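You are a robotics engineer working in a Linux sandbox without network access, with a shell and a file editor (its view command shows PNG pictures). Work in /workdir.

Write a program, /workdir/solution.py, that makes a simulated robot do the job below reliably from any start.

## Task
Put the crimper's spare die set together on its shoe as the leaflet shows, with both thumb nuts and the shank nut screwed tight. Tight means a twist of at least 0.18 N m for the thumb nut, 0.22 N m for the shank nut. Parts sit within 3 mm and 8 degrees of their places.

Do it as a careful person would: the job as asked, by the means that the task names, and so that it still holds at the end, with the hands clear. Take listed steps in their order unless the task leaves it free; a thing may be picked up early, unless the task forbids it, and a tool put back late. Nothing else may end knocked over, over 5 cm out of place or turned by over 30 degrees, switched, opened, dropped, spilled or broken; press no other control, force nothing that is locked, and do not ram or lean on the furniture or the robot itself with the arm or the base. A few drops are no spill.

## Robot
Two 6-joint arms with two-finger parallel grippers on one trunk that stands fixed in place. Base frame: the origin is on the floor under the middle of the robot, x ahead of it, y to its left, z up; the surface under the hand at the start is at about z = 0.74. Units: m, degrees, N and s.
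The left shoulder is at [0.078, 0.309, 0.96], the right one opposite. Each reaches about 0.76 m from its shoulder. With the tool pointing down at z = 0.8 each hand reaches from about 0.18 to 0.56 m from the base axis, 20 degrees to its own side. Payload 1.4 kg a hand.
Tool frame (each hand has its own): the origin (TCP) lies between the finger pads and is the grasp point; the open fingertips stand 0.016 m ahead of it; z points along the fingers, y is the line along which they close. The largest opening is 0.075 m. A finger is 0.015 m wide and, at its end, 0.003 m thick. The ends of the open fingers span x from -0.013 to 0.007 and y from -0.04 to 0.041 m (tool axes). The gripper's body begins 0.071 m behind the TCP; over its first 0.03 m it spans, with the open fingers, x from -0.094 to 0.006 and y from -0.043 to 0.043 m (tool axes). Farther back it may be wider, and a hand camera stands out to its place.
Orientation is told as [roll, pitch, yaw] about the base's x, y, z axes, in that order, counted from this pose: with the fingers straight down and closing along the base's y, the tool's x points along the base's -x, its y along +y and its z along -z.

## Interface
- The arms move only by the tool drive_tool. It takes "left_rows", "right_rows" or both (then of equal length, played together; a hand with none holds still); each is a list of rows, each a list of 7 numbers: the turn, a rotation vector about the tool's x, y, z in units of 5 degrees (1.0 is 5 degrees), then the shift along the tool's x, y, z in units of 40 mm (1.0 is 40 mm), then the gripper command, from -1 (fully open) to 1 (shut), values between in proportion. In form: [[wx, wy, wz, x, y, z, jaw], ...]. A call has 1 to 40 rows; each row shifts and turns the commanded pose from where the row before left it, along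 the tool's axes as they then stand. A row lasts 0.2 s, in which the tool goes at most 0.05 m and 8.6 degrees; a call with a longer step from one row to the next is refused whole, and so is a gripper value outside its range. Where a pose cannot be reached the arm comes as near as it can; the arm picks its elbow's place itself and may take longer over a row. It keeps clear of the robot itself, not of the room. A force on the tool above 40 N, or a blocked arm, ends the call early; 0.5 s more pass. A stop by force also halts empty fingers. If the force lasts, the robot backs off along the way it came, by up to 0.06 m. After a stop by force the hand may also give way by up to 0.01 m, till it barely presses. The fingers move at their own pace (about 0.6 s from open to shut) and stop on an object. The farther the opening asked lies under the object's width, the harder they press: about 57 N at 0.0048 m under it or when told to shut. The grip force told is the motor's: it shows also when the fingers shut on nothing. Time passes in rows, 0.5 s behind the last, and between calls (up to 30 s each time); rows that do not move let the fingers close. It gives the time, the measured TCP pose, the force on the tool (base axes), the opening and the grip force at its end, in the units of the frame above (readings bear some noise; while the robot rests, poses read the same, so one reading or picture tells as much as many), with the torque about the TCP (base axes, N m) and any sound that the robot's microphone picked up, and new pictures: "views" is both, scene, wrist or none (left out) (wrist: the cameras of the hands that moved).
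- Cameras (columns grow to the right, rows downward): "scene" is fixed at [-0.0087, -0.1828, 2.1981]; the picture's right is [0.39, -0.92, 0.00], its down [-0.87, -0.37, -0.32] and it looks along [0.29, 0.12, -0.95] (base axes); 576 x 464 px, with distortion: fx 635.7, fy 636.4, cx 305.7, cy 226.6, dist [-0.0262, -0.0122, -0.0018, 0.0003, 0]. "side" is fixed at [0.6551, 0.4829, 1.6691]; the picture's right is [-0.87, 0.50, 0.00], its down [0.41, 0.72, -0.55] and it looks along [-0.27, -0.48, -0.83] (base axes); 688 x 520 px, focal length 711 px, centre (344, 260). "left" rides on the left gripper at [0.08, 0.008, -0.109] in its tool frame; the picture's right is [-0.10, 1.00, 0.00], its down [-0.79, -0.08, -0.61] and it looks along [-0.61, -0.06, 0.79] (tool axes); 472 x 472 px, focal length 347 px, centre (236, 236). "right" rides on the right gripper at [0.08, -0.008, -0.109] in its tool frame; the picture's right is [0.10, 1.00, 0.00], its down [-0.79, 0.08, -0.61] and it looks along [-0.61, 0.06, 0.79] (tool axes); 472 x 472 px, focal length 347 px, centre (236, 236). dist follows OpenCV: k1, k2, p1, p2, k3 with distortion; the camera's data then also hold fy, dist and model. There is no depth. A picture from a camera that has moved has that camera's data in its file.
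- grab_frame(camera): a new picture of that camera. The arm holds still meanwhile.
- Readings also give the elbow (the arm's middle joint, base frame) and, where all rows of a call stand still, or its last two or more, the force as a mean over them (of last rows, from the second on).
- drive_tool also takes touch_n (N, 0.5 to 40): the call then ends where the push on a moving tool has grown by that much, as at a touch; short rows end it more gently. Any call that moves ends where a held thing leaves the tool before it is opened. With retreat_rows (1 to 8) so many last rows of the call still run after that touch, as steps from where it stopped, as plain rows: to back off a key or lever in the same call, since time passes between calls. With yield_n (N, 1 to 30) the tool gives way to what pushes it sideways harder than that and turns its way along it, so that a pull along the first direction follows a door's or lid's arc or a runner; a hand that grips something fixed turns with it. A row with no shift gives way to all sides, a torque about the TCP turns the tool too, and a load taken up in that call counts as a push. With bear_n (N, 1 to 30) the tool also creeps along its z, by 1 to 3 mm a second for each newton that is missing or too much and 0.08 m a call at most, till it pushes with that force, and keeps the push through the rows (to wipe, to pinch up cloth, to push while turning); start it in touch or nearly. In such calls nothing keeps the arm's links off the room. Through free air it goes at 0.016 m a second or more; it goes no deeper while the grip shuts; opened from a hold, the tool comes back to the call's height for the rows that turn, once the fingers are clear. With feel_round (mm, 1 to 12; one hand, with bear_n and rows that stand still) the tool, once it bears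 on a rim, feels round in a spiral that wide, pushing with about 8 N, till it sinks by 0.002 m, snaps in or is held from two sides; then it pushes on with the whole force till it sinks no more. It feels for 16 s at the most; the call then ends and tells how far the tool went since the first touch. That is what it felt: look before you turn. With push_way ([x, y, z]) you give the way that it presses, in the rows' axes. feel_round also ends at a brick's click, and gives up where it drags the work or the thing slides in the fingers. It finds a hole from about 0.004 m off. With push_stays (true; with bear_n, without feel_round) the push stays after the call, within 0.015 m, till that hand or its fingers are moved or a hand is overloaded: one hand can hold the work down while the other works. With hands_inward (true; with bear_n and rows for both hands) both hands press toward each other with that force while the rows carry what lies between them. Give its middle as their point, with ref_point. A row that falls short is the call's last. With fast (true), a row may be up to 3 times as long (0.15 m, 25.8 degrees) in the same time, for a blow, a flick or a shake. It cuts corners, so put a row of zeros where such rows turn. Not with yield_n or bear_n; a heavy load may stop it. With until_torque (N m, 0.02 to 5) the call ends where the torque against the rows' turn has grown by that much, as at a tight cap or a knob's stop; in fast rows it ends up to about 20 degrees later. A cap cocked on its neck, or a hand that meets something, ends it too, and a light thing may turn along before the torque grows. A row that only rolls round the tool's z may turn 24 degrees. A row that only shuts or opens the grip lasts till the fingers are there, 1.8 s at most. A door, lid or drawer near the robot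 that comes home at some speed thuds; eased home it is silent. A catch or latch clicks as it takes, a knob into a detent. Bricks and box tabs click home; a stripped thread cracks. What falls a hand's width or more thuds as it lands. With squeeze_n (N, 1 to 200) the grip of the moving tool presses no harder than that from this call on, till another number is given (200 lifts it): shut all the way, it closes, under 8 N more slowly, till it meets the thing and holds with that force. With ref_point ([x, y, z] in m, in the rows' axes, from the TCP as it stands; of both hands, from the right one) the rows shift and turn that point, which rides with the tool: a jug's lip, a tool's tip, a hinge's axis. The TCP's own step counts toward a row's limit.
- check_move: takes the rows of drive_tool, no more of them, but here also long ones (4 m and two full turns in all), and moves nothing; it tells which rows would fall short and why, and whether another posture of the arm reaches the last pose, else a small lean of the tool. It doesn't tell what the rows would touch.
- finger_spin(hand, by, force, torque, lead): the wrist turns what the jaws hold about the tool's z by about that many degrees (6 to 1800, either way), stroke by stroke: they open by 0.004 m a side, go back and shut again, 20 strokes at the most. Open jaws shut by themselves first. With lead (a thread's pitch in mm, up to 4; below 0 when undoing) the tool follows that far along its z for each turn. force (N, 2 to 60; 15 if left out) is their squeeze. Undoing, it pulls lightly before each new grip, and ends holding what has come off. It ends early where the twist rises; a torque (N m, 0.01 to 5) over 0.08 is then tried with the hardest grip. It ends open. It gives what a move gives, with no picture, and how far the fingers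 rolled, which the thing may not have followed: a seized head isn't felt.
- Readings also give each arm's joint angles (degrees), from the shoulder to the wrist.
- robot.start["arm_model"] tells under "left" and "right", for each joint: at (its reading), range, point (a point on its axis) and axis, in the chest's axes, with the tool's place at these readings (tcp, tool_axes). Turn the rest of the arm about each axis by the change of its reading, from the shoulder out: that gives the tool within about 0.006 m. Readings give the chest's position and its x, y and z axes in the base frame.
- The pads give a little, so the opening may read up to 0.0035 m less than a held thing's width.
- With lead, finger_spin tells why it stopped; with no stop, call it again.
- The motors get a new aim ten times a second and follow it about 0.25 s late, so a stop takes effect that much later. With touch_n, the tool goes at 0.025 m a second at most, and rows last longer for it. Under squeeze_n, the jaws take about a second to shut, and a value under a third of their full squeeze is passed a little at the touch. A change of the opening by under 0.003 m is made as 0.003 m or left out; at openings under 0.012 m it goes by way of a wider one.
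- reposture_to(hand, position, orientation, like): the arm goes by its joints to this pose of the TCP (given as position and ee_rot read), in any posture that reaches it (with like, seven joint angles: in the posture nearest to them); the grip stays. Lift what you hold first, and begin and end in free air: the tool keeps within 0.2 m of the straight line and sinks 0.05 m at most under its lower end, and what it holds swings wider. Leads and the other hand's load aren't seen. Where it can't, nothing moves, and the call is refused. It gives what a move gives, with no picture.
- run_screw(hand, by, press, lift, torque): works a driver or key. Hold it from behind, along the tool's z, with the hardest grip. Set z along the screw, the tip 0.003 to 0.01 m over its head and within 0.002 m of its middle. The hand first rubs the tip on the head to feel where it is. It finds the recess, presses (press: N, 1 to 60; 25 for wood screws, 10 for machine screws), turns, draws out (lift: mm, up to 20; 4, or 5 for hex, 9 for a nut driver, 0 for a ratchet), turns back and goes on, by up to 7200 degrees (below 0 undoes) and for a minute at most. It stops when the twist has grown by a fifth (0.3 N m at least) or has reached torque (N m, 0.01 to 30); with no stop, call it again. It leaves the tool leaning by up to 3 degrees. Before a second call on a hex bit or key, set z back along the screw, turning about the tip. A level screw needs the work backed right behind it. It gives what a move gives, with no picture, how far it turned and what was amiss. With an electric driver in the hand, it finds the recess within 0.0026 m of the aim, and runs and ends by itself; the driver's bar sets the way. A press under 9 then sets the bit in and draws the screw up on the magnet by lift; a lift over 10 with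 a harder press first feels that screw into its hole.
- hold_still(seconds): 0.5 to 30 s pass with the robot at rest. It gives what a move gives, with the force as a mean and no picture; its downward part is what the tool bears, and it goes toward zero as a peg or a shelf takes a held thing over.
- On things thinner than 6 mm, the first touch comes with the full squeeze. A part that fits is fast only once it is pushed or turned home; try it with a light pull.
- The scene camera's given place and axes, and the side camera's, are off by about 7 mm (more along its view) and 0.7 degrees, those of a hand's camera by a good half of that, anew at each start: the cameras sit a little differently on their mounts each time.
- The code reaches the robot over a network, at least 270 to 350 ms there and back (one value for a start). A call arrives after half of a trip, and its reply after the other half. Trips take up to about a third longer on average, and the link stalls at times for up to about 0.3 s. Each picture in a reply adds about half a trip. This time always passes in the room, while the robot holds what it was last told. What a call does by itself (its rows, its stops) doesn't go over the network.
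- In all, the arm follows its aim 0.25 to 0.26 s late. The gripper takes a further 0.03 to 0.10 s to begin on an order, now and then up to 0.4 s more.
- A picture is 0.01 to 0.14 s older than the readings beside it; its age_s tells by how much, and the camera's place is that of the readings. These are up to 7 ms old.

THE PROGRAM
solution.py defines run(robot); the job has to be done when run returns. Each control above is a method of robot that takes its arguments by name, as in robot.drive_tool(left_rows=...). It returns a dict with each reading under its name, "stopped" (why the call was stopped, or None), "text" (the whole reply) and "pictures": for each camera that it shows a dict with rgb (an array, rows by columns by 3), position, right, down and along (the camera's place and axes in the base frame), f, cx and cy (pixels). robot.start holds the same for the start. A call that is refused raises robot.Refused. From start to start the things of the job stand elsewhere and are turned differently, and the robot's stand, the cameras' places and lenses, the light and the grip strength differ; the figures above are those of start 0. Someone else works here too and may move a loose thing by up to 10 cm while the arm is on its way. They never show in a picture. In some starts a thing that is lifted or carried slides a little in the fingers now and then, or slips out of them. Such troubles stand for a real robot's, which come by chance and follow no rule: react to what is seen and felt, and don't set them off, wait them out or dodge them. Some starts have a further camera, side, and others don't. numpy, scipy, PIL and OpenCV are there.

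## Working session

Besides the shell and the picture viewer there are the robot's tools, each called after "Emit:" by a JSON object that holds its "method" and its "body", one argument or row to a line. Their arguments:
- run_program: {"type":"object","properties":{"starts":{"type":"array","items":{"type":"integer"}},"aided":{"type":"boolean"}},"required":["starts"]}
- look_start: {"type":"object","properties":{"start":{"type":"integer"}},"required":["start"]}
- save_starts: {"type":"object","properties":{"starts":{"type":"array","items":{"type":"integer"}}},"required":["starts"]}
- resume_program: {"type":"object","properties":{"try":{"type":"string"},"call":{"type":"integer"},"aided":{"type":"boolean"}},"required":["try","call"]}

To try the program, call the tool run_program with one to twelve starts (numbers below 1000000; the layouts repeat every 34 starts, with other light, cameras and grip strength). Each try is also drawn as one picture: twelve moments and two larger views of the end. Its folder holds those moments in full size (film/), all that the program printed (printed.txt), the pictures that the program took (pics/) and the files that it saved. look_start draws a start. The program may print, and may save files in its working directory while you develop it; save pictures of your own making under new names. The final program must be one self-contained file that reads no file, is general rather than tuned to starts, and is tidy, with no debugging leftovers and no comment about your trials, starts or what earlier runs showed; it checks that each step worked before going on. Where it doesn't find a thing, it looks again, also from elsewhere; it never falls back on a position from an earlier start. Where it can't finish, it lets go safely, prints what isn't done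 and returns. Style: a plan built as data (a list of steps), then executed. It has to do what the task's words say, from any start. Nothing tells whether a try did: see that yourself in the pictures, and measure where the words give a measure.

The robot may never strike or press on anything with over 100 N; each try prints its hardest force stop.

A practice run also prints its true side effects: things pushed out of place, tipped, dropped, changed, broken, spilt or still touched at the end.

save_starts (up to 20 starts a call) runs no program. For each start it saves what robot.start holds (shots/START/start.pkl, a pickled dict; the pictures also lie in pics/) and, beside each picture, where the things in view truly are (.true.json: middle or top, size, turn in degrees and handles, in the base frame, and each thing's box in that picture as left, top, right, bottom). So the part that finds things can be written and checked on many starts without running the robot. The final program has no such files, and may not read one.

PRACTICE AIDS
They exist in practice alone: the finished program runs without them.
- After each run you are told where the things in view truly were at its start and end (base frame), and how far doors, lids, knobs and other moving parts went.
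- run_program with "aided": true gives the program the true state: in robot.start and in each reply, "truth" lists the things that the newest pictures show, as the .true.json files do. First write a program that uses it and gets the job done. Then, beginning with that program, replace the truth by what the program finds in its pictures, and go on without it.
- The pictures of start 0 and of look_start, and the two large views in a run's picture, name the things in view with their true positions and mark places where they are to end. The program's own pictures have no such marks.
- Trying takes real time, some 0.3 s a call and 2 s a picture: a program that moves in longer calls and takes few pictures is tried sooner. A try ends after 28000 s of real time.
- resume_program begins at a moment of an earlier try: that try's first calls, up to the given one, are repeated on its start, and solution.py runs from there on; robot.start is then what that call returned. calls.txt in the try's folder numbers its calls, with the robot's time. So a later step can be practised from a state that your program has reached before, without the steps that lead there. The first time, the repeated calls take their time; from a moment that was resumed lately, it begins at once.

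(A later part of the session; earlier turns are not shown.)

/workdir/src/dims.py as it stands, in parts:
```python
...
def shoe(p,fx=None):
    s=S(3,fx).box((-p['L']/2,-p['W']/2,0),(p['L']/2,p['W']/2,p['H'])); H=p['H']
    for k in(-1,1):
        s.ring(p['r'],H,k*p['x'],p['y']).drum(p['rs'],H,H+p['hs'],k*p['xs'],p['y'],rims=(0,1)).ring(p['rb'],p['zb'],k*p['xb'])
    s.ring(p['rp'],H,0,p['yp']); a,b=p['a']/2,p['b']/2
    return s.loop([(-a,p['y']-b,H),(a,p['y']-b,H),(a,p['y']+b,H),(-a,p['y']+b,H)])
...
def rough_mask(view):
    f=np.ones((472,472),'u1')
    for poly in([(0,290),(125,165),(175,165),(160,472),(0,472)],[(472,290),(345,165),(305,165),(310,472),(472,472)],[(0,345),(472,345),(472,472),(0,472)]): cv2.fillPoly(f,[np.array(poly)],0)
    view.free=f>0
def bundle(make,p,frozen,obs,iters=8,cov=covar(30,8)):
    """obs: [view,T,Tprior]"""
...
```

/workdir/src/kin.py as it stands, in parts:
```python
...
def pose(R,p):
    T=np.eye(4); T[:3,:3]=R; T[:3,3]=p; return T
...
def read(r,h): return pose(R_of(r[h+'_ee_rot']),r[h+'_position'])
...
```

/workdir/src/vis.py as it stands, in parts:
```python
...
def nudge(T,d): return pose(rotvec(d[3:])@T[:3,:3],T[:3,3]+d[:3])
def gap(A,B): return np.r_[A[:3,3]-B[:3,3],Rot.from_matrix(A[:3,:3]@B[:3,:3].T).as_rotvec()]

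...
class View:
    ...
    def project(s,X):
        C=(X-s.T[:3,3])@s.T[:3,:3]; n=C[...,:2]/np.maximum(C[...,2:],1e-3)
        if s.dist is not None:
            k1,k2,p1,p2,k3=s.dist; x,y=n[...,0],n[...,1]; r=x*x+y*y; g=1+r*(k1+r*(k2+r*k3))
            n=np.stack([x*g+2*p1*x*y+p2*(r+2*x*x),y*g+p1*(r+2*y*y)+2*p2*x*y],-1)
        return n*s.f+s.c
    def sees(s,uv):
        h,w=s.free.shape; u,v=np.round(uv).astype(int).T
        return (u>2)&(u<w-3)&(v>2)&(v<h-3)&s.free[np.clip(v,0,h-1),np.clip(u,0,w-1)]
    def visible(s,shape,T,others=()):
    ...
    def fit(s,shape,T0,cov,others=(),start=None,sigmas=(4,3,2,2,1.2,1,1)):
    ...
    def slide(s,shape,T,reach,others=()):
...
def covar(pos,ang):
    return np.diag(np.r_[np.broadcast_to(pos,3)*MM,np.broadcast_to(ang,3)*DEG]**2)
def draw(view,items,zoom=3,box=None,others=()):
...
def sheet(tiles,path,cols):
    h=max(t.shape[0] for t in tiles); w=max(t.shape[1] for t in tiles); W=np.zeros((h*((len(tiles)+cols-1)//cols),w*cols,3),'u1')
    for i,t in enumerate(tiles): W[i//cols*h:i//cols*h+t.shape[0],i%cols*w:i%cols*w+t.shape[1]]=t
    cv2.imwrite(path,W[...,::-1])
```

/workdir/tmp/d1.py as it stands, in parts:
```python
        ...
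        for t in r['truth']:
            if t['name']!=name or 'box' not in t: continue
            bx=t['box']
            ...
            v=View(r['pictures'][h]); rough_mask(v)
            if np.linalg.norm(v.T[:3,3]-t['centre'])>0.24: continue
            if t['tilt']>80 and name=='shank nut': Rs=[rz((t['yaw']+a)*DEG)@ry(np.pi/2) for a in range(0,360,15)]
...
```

View /workdir/tmp/a.png

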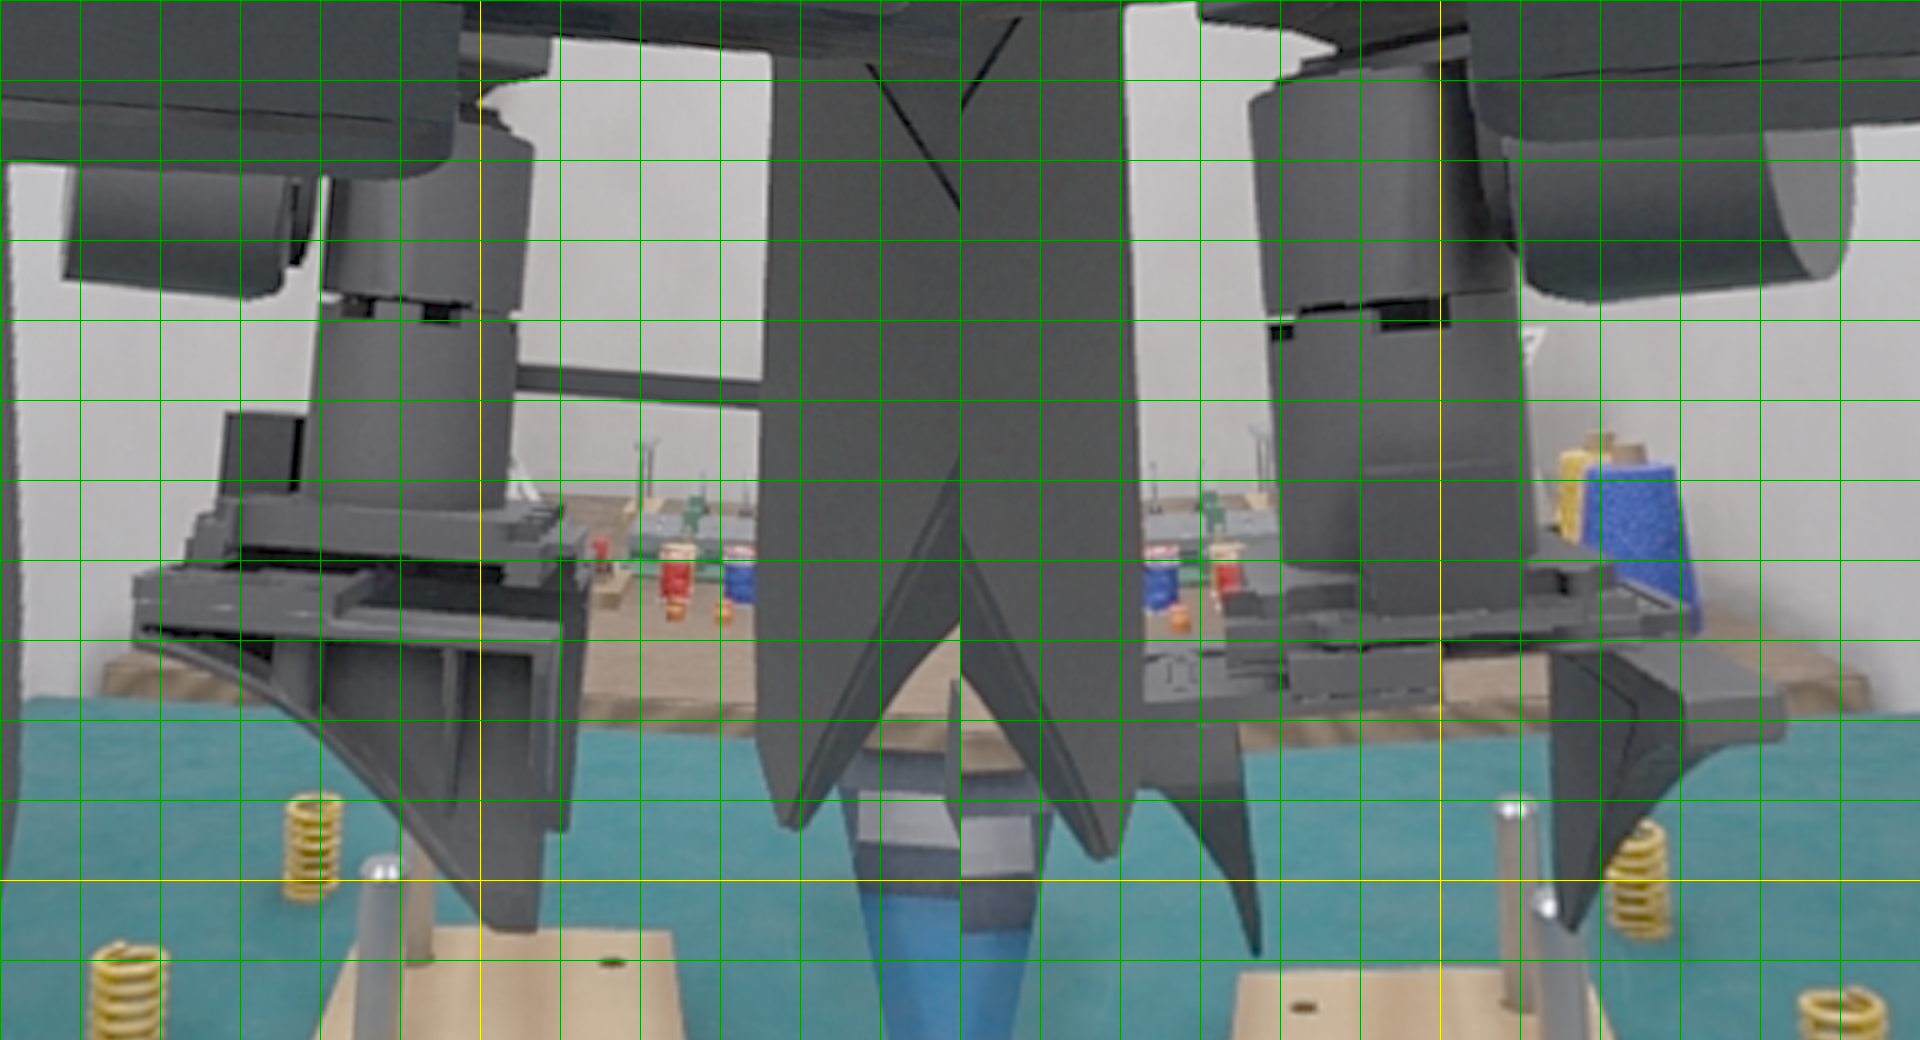

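```bash
cd /workdir; python3 - <<'E'
s=open('tmp/d1.py').read()
a=s.index("            if t['name']!=name or"); b=s.index("            if np.linalg.norm(v.T[:3,3]-t['centre'])>0.24")
s=s[:a]+"""            if t['name']!=name: continue
            v=View(r['pictures'][h]); rough_mask(v)
            u=v.project(np.array([t['centre']]))
            if not v.sees(u+np.array([[0,0],[30,0],[-30,0],[0,30],[0,-30]])).all(): continue
"""+s[b:]
open('tmp/d1.py','w').write(s)
E
time python3 tmp/d1.py && echo ok
```

```text
die block 7
{'W': 40, 'L': 36.06, 'H': 23, 'hf': 5.33, 'wb': 24.23, 'wt': 23.82, 'wg': 7.36, 'hg': 18.05, 'hs': 0} sd [0.11 0.11 0.43 0.11 0.08 0.11] scores [0.76 0.79 0.83 0.72 0.85 0.76 0.84]
die clamp 8
{'L': 36, 'W': 27.68, 'H': 9.44, 'r': 3.47, 'dz': 0.39, 'x': 0.01} sd [0.1  0.1  4.47 4.47 4.47] scores [0.88 0.88 0.9  0.96 0.84 0.85 0.77 0.86]
thumb nut 8
{'R': 12.3, 'z0': 4.51, 'H': 14, 'r': 3.26} sd [0.14 0.06] scores [0.76 0.86 0.76 0.85 0.77 0.85 0.87 0.65]
strip stop pin 1
{'R': 7, 'z1': 13.25, 'z2': 26.0, 'Rt': 6.17, 'H': 27, 'r': 3.69, 'z0': 1.97} sd [0.36 4.47 0.24 0.14 0.73] scores [0.79]
guide pillar 14
{'R': 8, 'z0': 25, 'z1': 90.5, 'Rt': 5.97, 'H': 93} sd [0.07 0.04] scores [0.8  0.89 0.85 0.89 0.85 0.87 0.82 0.88 0.77 0.75 0.77 0.75 0.68 0.72]
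die spring 8
{'R': 13, 'z0': 2.58, 'z1': 43, 'r': 9.18, 'z2': 42.92} sd [0.22 0.06 0.09] scores [0.82 0.73 0.66 0.71 0.68 0.83 0.73 0.74]
curling punch 9
{'R': 8, 'z2': 36.75, 'z3': 46.09, 'Rt': 7.2, 'H': 47, 'r1': 5.13, 'z1': 12.0, 'r0': 2.97, 'z0': -1.05} sd [0.16 0.08 0.04 0.07 4.47 0.08 0.64] scores [0.68 0.8  0.71 0.76 0.71 0.69 0.64 0.61 0.74]
shank nut 10
{'R': 17, 'z0': 0.51, 'z1': 22.82, 'r': 7.87, 'H': 42.8, 'ri': 12.76} sd [0.09 0.12 0.06 0.16 0.19] scores [0.53 0.42 0.56 0.47 0.55 0.57 0.55 0.54 0.5  0.52]
punch plate 6
{'L': 192, 'W': 39.74, 'H': 11.74, 'r': 8.81, 'x': 76.26, 'Rb': 10.16, 'Hb': 20.1, 'rb': 6.05} sd [0.09 0.19 0.05 0.1  0.05 0.25 0.07] scores [0.93 0.72 0.9  0.77 0.83 0.29]
ok
real	0m16.773s
user	0m15.954s
sys	0m1.056s
```

View /workdir/tmp/a.png

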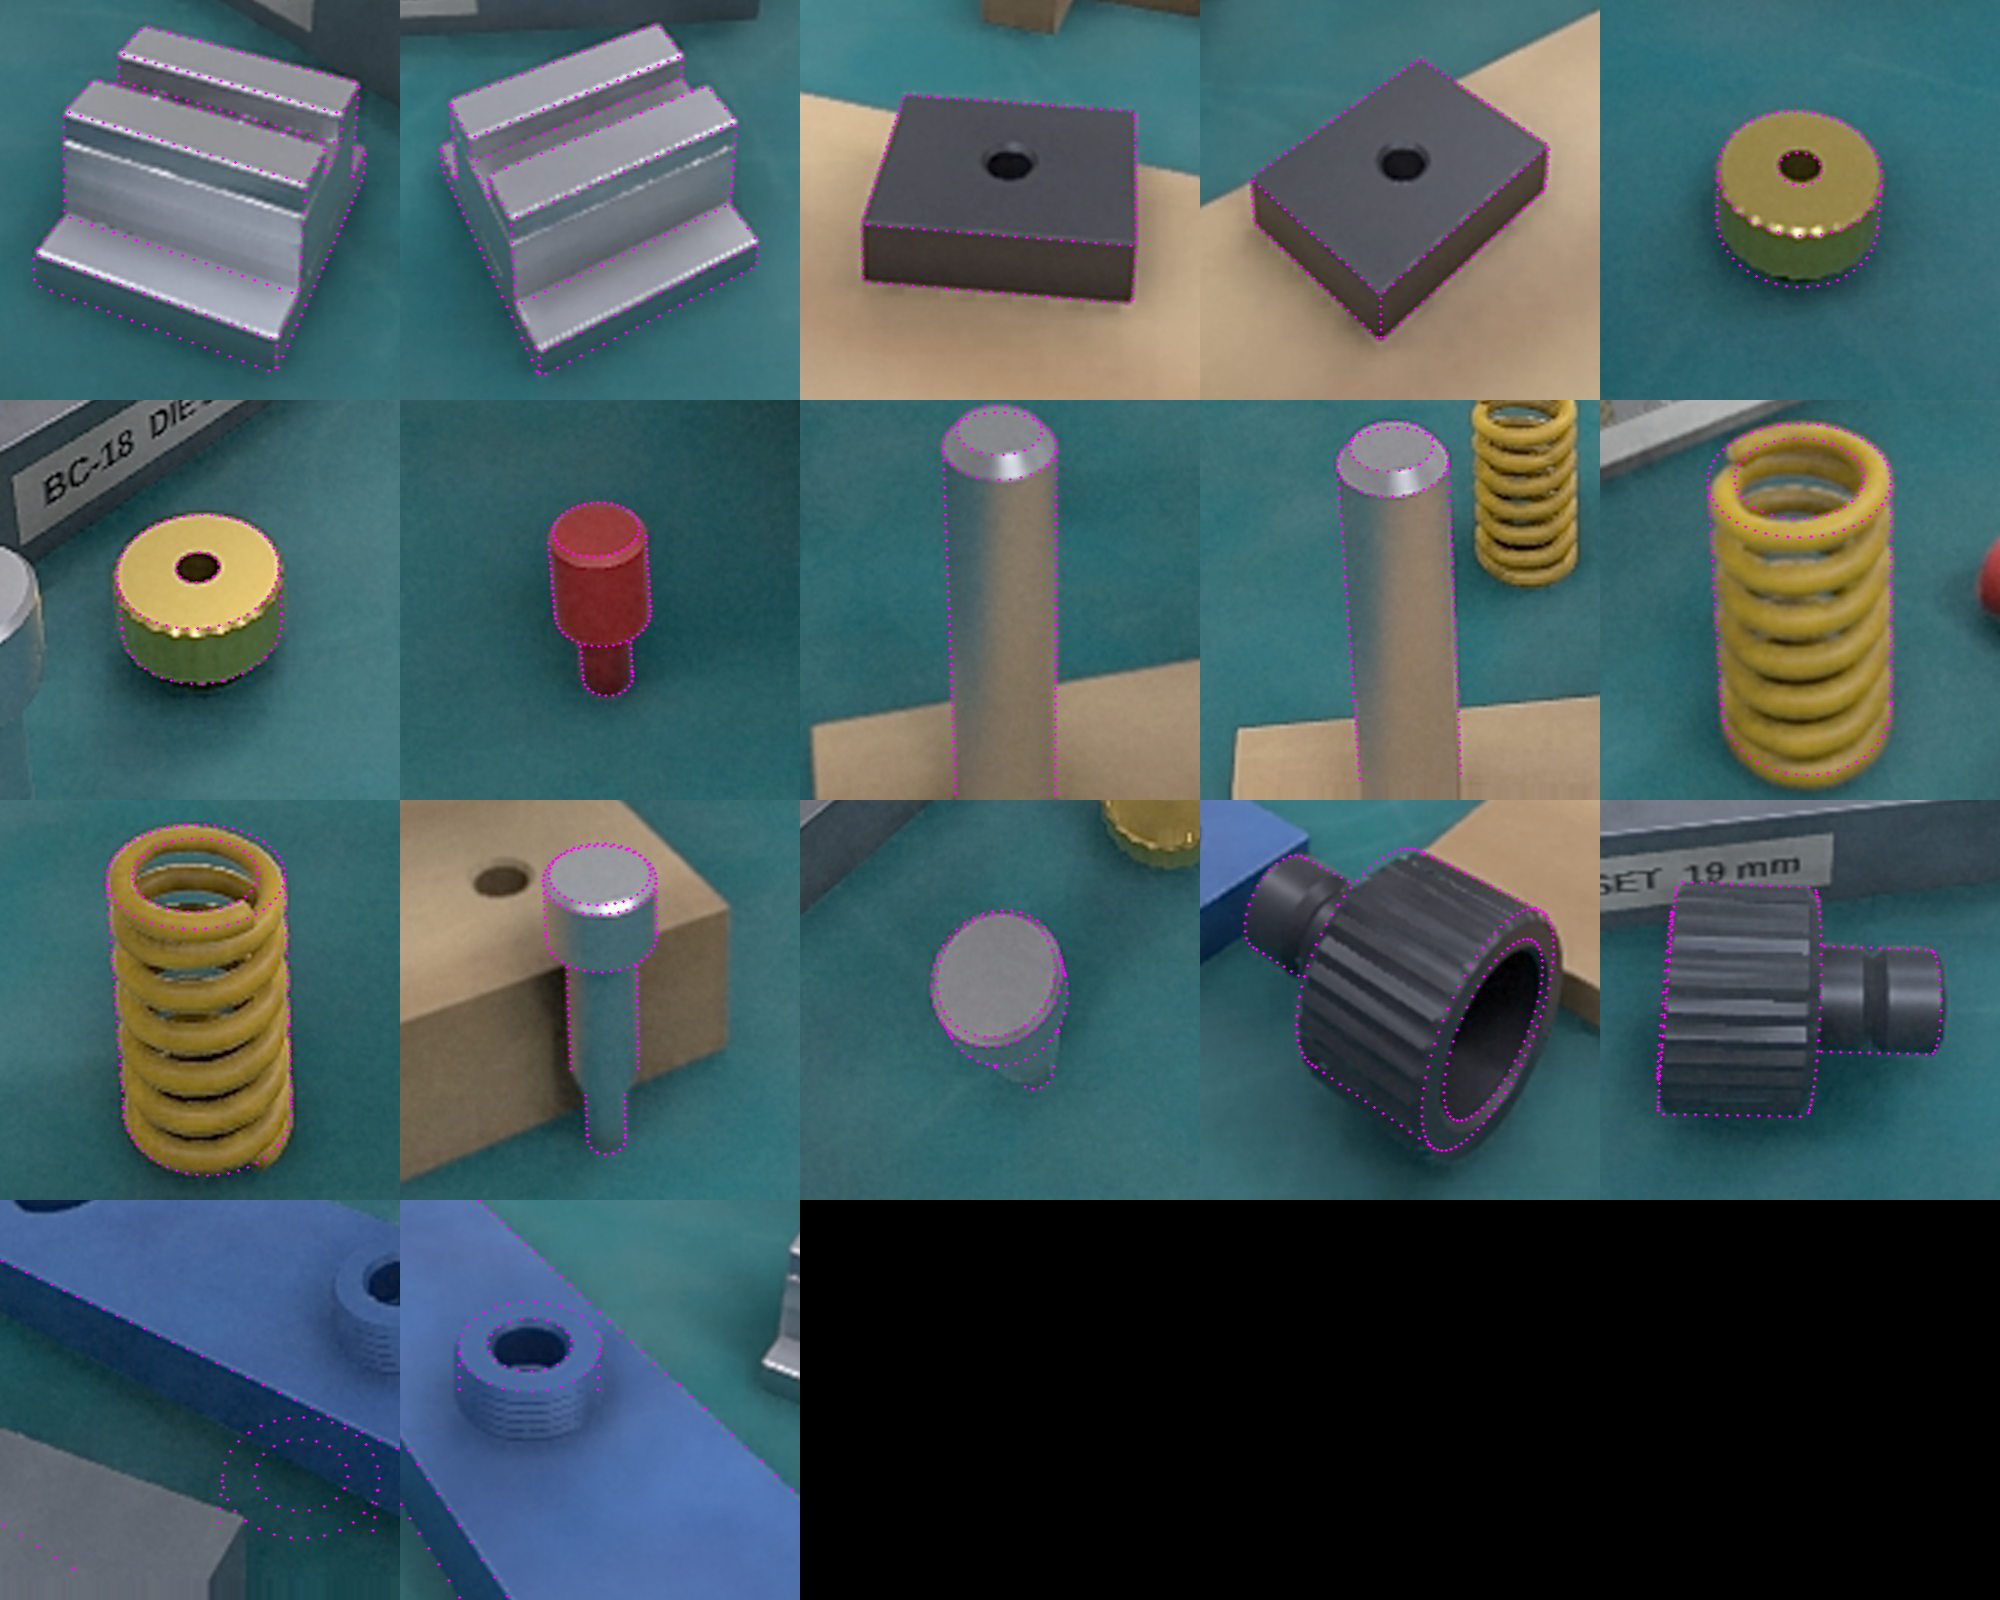

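```bash
cd /workdir; cat > tmp/d2.py <<'E'
import sys; sys.path.insert(0,'/workdir/src')
from dims import *
import pickle,json,glob
from PIL import Image
def top(v,z,res=0.001,x=(0.15,0.9),y=(-0.65,0.6)):
    X,Y=np.meshgrid(np.arange(x[1],x[0],-res),np.arange(y[1],y[0],-res),indexing='ij')
    uv=v.project(np.stack([X,Y,np.full_like(X,z)],-1)).astype('f4')
    return cv2.remap(v.rgb,uv,None,cv2.INTER_CUBIC)
tiles=[]
for s in(0,2,8,29):
    f=sorted(glob.glob(f'runs/005_start{s}/pics/*_scene.png'))[1]
    P=json.load(open(f[:-3]+'json')); P['rgb']=np.array(Image.open(f).convert('RGB'))
    im=top(View(P),0.765,0.00125)
    for k in range(0,1000,80): im[:,k]=im[:,k]//2+60
    for k in range(0,600,80): im[k]=im[k]//2+60
    tiles.append(im)
sheet(tiles,'tmp/a.png',2)
E
python3 tmp/d2.py
```

```text
(no output)
```

View /workdir/tmp/a.png

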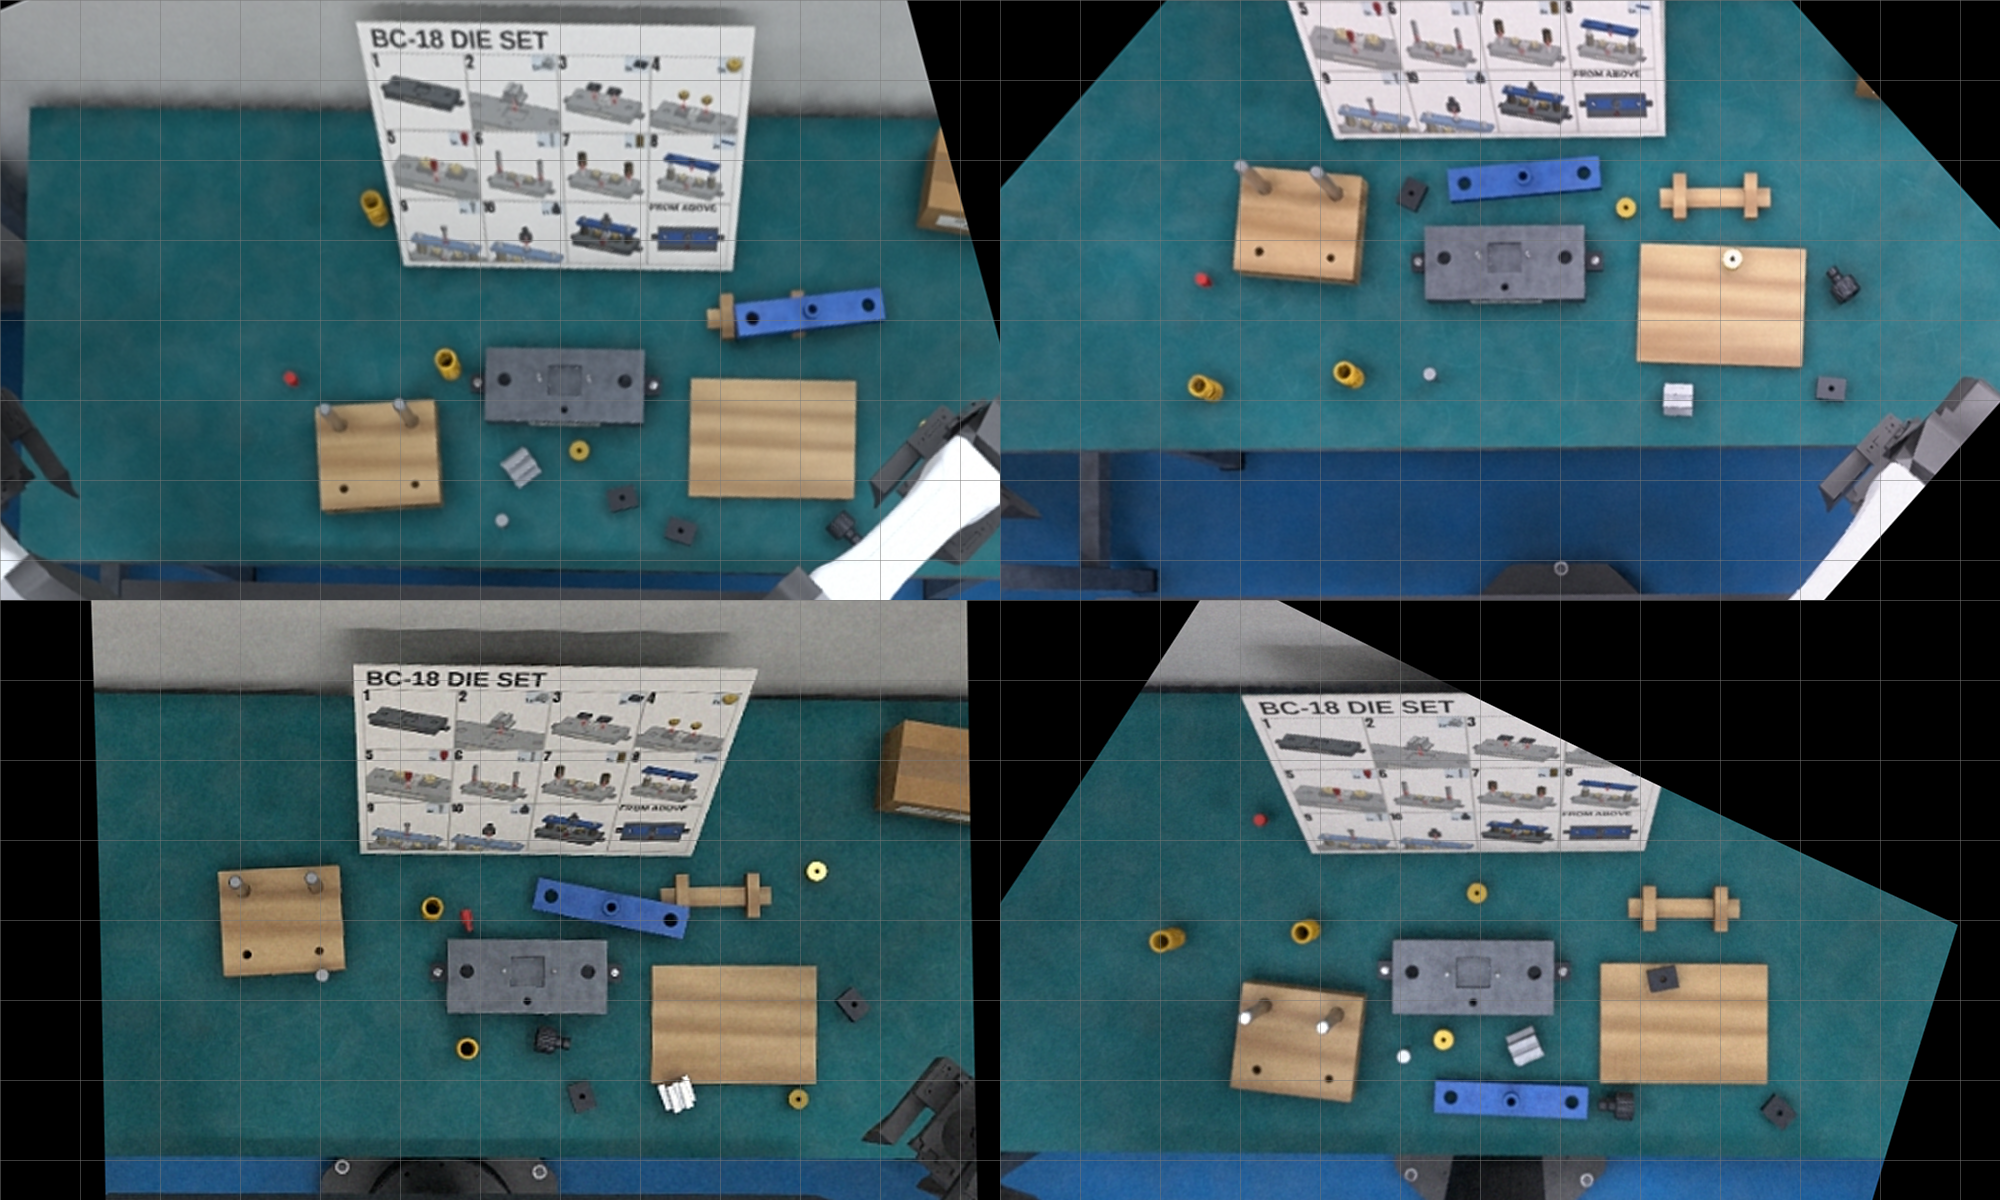

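```bash
cd /workdir; cat > tmp/d3.py <<'E'
import sys; sys.path.insert(0,'/workdir/src')
from dims import *
import pickle
np.set_printoptions(linewidth=200,suppress=True,precision=2)
p=dict(L=200,W=92,H=25,r=8.8,x=76,y=6,rs=3,hs=20,xs=32,rb=4.5,zb=10,xb=111,rp=4.7,yp=-31,a=42,b=38)
sh=shoe(p); obs=[]
for run,s,c in[(5,0,(0.43,-0.085)),(5,8,(0.43,-0.085)),(5,29,(0.43,0.015)),(5,2,(0.58,-0.035))]:
    L=pickle.load(open(f'/workdir/runs/00{run}_start{s}/log.pkl','rb'))
    for k,(h,q,r) in enumerate(L):
        if k==0 or h not in r['pictures'] or 16<k<41: continue
        v=View(r['pictures'][h]); rough_mask(v); T0=pose(rz(-np.pi/2),[*c,0.74])
        if len(v.visible(sh,T0)[0])<170: continue
        best=[]
        for a in(-4,0,4):
            for dz in(-0.012,0,0.012):
                T1=nudge(T0,np.r_[v.T[:3,2]*dz,0,0,a*DEG]); best.append(v.slide(sh,T1,45)[::-1])
        best.sort(key=lambda b:-b[0]); res=[]
        for sc,T in best[:3]:
            T,_,sc,n=v.fit(sh,T0,covar(30,4),start=T,sigmas=(6,6,4,4,3,2,2,1.2,1,1)); res.append((sc,T))
        sc,T=max(res,key=lambda b:b[0])
        if sc>0.3: obs.append([v,T,T0,s,h,q])
p=bundle(shoe,p,['x'],obs,24,covar(30,4))
sh=shoe(p)
for o in obs: print(o[3],o[4],(o[5]/DEG).round(),gap(o[1],o[2])*np.r_[1e3,1e3,1e3,57.3,57.3,57.3])
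obs.sort(key=lambda o:np.linalg.norm(o[0].T[:3,3]-o[1][:3,3]))
sheet([draw(o[0],[(sh,o[1])],2.5,800) for o in obs[:4]],'tmp/a.png',2)
E
python3 tmp/d3.py
```

```text
{'L': 200.22, 'W': 92.43, 'H': 23.45, 'r': 8.2, 'x': 76, 'y': 5.36, 'rs': 1.76, 'hs': 20.34, 'xs': 31.01, 'rb': 5.82, 'zb': 6.21, 'xb': 109.66, 'rp': 4.33, 'yp': -31.61, 'a': 41.37, 'b': 37.42} sd [0.12 0.08 0.09 0.03 0.03 0.02 0.08 0.04 0.07 0.18 0.14 0.04 0.07 0.09 0.07] scores [0.81 0.75 0.86 0.82 0.81 0.86 0.84 0.82 0.83 0.8  0.85 0.77 0.82 0.66 0.78 0.78 0.75 0.83 0.76 0.76 0.72 0.8  0.61 0.78 0.71 0.81 0.84 0.84 0.74 0.75 0.79 0.75 0.81 0.85 0.84 0.87 0.86 0.82 0.78
 0.87 0.87 0.82 0.78 0.87 0.9  0.89 0.88 0.93]
0 right [ 0. 14. 96. 70.  0.  0.] [-16.59   7.43  -5.02  -0.26   3.25   1.96]
0 right [ 16.  41.  67.  72.   0. -14.] [-6.33  3.23 -3.58  0.88 -0.44  2.28]
0 right [ 30.  44.  62.  74.   0. -10.] [-3.07 -0.36 -1.9  -0.37  3.11  2.33]
0 right [35. 35. 77. 55. -6. 24.] [-0.6  -3.47 -1.95 -1.19  2.86  2.26]
0 right [ 26.  15. 106.  59.   0. -54.] [-5.89  6.05 -8.07  0.08  2.79  2.14]
0 right [36. 33. 80. 81.  4. 15.] [-8.45  2.65 -4.66  0.14  3.83  2.35]
0 right [ 11.  30.  87.  65. -10. -79.] [-11.51   5.55  -3.66  -0.07   3.16   2.12]
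0 right [22. 24. 93. 57. -8. 52.] [-10.15  -0.26  -5.27  -0.73   3.28   2.31]
0 right [33. 32. 86. 62.  0.  3.] [-2.84  1.42 -4.85 -0.4   2.94  2.52]
0 left [-35.  35.  77.  55.   6. -24.] [-3.69  8.66  1.29 -0.84  2.89  2.8 ]
0 left [-38.  43.  64.  54.   3.  -7.] [-8.83  8.53  1.14 -1.71  3.57  1.95]
8 right [ 0. 14. 96. 70.  0.  0.] [10.9   1.03 -3.31 -1.71 -1.51  0.04]
8 right [ 16.  41.  67.  72.   0. -14.] [10.03  9.14 -1.19 -0.14 -2.    0.28]
8 right [ 30.  44.  62.  74.   0. -10.] [10.74 14.16 -1.02  1.64 -6.24  0.37]
8 right [35. 35. 77. 55. -6. 24.] [10.28 14.53  5.68  0.55 -1.82 -0.11]
8 right [ 26.  15. 106.  59.   0. -54.] [ 9.27 13.97  4.87  0.21 -1.89  0.05]
8 right [36. 33. 80. 81.  4. 15.] [12.82 17.6  -6.15  3.53 -4.51  2.  ]
8 right [ 11.  30.  87.  65. -10. -79.] [ 7.4   8.98 -3.66 -1.04 -1.7   0.32]
8 right [22. 24. 93. 57. -8. 52.] [10.31  8.14  3.81 -0.16 -1.9   0.08]
8 right [33. 32. 86. 62.  0.  3.] [ 8.64 15.05  2.94  0.62 -1.91  0.43]
8 left [-35.  35.  77.  55.   6. -24.] [-2.11  2.41  1.63  0.83 -0.32 -1.33]
8 left [-38.  43.  64.  54.   3.  -7.] [-1.77  2.78  2.59  0.24 -0.18 -1.57]
8 left [-26.  15. 106.  59.   0.  54.] [-2.85  4.43 -1.16  0.81 -2.    0.51]
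29 right [ 16.  41.  67.  72.   0. -14.] [-13.2    7.87  -1.47  -0.34  -0.39   3.2 ]
29 right [ 30.  44.  62.  74.   0. -10.] [-4.86 12.85 -3.74  0.41 -5.23  3.14]
29 right [35. 35. 77. 55. -6. 24.] [-3.12 12.41  2.03 -0.06 -0.83  3.01]
29 right [38. 43. 64. 54. -3.  7.] [-0.78 11.13  1.62  0.4  -0.52  3.3 ]
29 right [ 26.  15. 106.  59.   0. -54.] [-10.55  10.03   2.07  -0.45  -0.03   2.83]
29 right [36. 33. 80. 81.  4. 15.] [-11.51  21.17   2.77   0.97   0.03   3.27]
29 right [33. 32. 86. 62.  0.  3.] [-8.98 15.28  2.45  0.56 -0.31  3.35]
29 left [-16.  41.  67.  72.   0.  14.] [ 0.95  5.78 -6.21  0.96  0.63  1.69]
29 left [-30.  44.  62.  74.   0.  10.] [ 2.22  9.72 -8.71  1.51 -3.49  1.73]
29 left [-35.  35.  77.  55.   6. -24.] [ 0.39  8.62 -2.08  0.95  1.91  1.82]
29 left [-38.  43.  64.  54.   3.  -7.] [-1.78  6.01 -2.81  0.25  2.02  1.42]
29 left [-26.  15. 106.  59.   0.  54.] [  1.22  11.6  -10.17   0.43   2.53   1.76]
29 left [-36.  33.  80.  81.  -4. -15.] [-2.77 16.36 -3.67  1.89  2.17  1.13]
29 left [-22.  24.  93.  57.   8. -52.] [ 3.27  8.62 -7.22  1.28  1.63  1.7 ]
29 left [-33.  32.  86.  62.   0.  -3.] [-0.25 11.64 -4.57  1.54  1.82  1.63]
2 right [ 16.  41.  67.  72.   0. -14.] [-0.73 35.08  1.92  2.35 -2.95  4.51]
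2 right [ 30.  44.  62.  74.   0. -10.] [ 1.25 42.69  1.77  4.04 -1.85  4.91]
2 right [35. 35. 77. 55. -6. 24.] [ 9.32 39.33  4.64  2.56 -2.17  4.62]
2 right [38. 43. 64. 54. -3.  7.] [13.41 42.19  4.69  2.94 -2.42  5.18]
2 right [ 7. 31. 84. 46. -2.  6.] [ 5.14 17.79  3.53  0.62 -3.48  4.58]
2 right [33. 32. 86. 62.  0.  3.] [ 0.21 47.    1.3   3.74 -1.37  4.96]
2 left [-30.  44.  62.  74.   0.  10.] [ 8.96 18.72 -4.26  4.14 -1.41  0.42]
2 left [-35.  35.  77.  55.   6. -24.] [11.99 17.28  1.88  3.85 -2.32  1.7 ]
2 left [-38.  43.  64.  54.   3.  -7.] [ 8.92 14.48  3.61  2.79 -1.91  1.8 ]
2 left [-33.  32.  86.  62.   0.  -3.] [ 8.82 17.82 -1.35  4.32 -1.94  0.59]
```

View /workdir/tmp/a.png

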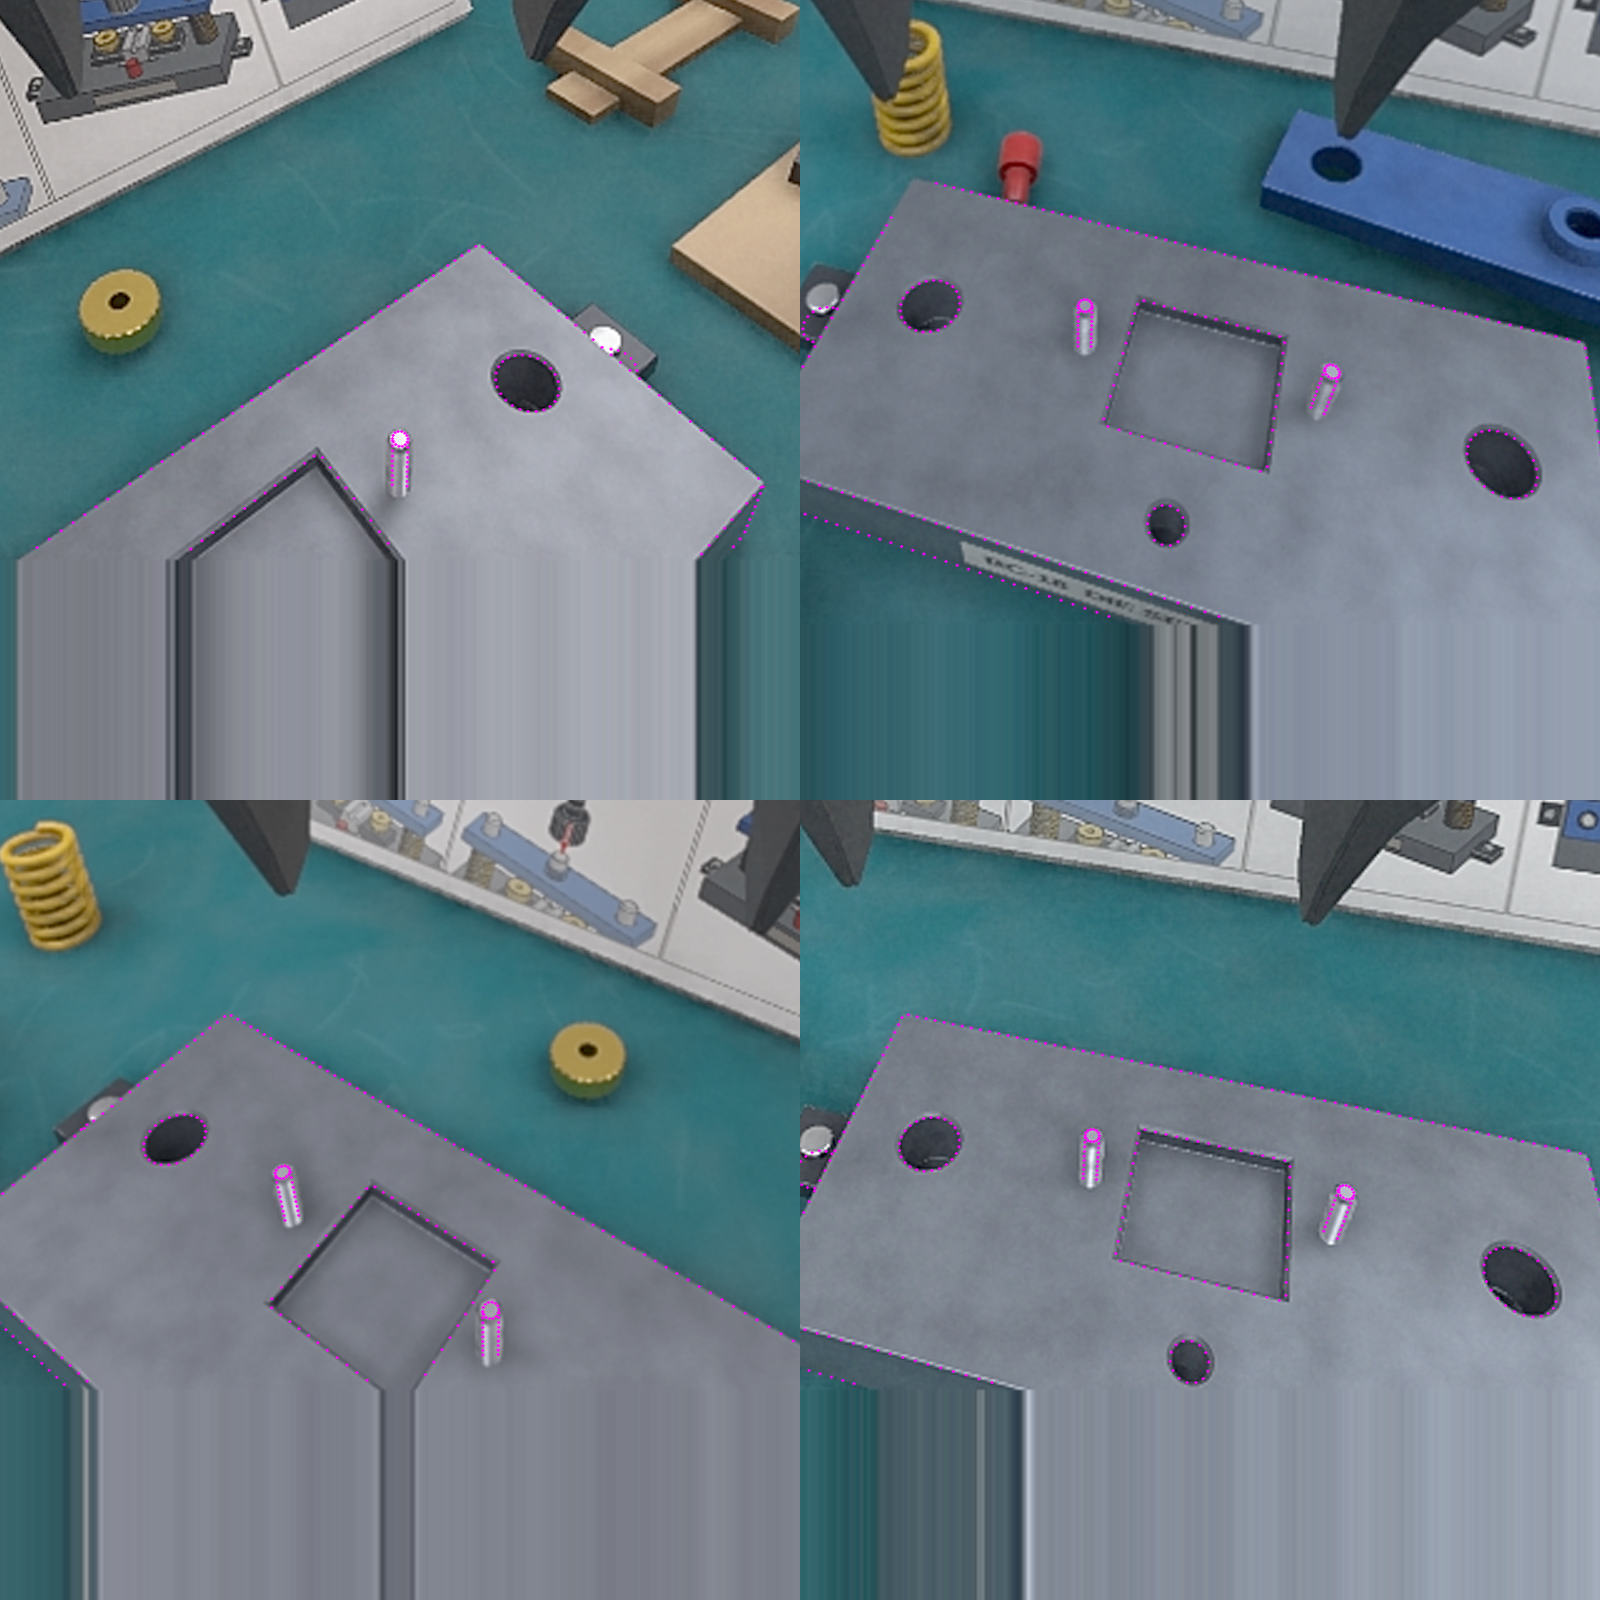

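```bash
cd /workdir
python3 - <<'E'
import sys; sys.path.insert(0,'/workdir/src')
import pickle,json,cv2,numpy as np
col={'die block':(255,255,255),'die clamp':(255,0,255),'thumb nut':(255,255,0),'die spring':(255,140,0),'strip stop pin':(255,0,0),'punch plate':(60,120,255),'shank nut':(150,80,255),'curling punch':(150,255,150),'die parts board':(170,120,80),'table':(0,200,200)}
def feats(c):
    c=np.log(c.astype(float)+6); return c[:,0]-c[:,1],c[:,2]-c[:,1],c.mean(1)
out=[]
for cams in(('scene',),('left','right')):
    A=np.zeros((600,700,3),'u1'); B=np.zeros((600,700,3),'u1'); tab=[]
    for s in range(34):
        d=pickle.load(open(f'shots/{s}/start.pkl','rb'))
        for cam in cams:
            rgb=cv2.GaussianBlur(d['pictures'][cam]['rgb'],(0,0),0.7); px=rgb.reshape(-1,3)
            a,b,l=feats(px); m=(a<-0.45)&(abs(b)<0.25)
            if m.sum()<3000: continue
            ref=np.median(px[m],0); tab.append(ref)
            S=[('table',px[m])]
            for t in json.load(open(f'shots/{s}/pics/000_{cam}.true.json'))['things']:
                if 'box' in t and t['name'] in col:
                    x0,y0,x1,y1=t['box']; w,h=x1-x0,y1-y0
                    if min(x0,y0)<2 or x1>470 and cam!='scene' or (cam!='scene' and y1>190): continue
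                    k=0.42 if t['name']=='punch plate' else 0.25
                    S.append((t['name'],rgb[int(y0+k*h):int(y1-k*h)+1,int(x0+k*w):int(x1-k*w)+1].reshape(-1,3)))
            for n,c in S:
                c=c[np.random.randint(len(c),size=14)]; a,b,l=feats(c)
                for x,y,z in zip(a,b,l):
                    cv2.circle(A,(int(350+200*x),int(200-200*y)),1,col[n],-1); cv2.circle(B,(int(350+200*x),int(580-(z-2.8)*200)),1,col[n],-1)
    for im in(A,B):
        im[:,50::100]//=2; im[:,50::100]+=50; im[::100]//=2; im[::100]+=50
    out.append(np.hstack([A,B])); tab=np.array(tab); print(cams,np.percentile(tab,[0,10,50,90,100],axis=0).tolist(),np.percentile(np.array(feats(tab)),[0,10,50,90,100],axis=1).round(2).tolist())
cv2.imwrite('tmp/a.png',np.vstack(out)[...,::-1])
E
```

```text
('scene',) [[29.0, 74.0, 79.0], [33.3, 80.0, 83.3], [38.0, 90.0, 94.0], [47.7, 106.1, 111.5], [50.0, 112.0, 120.0]] [[-0.88, -0.01, 4.13], [-0.82, 0.01, 4.2], [-0.77, 0.05, 4.33], [-0.71, 0.11, 4.49], [-0.65, 0.13, 4.54]]
('left', 'right') [[28.0, 69.0, 71.0], [32.7, 82.1, 86.4], [39.5, 96.0, 102.0], [49.0, 117.30000000000001, 125.30000000000001], [62.0, 145.0, 158.0]] [[-0.89, -0.02, 4.06], [-0.85, 0.02, 4.22], [-0.8, 0.06, 4.38], [-0.76, 0.1, 4.57], [-0.73, 0.14, 4.78]]
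```

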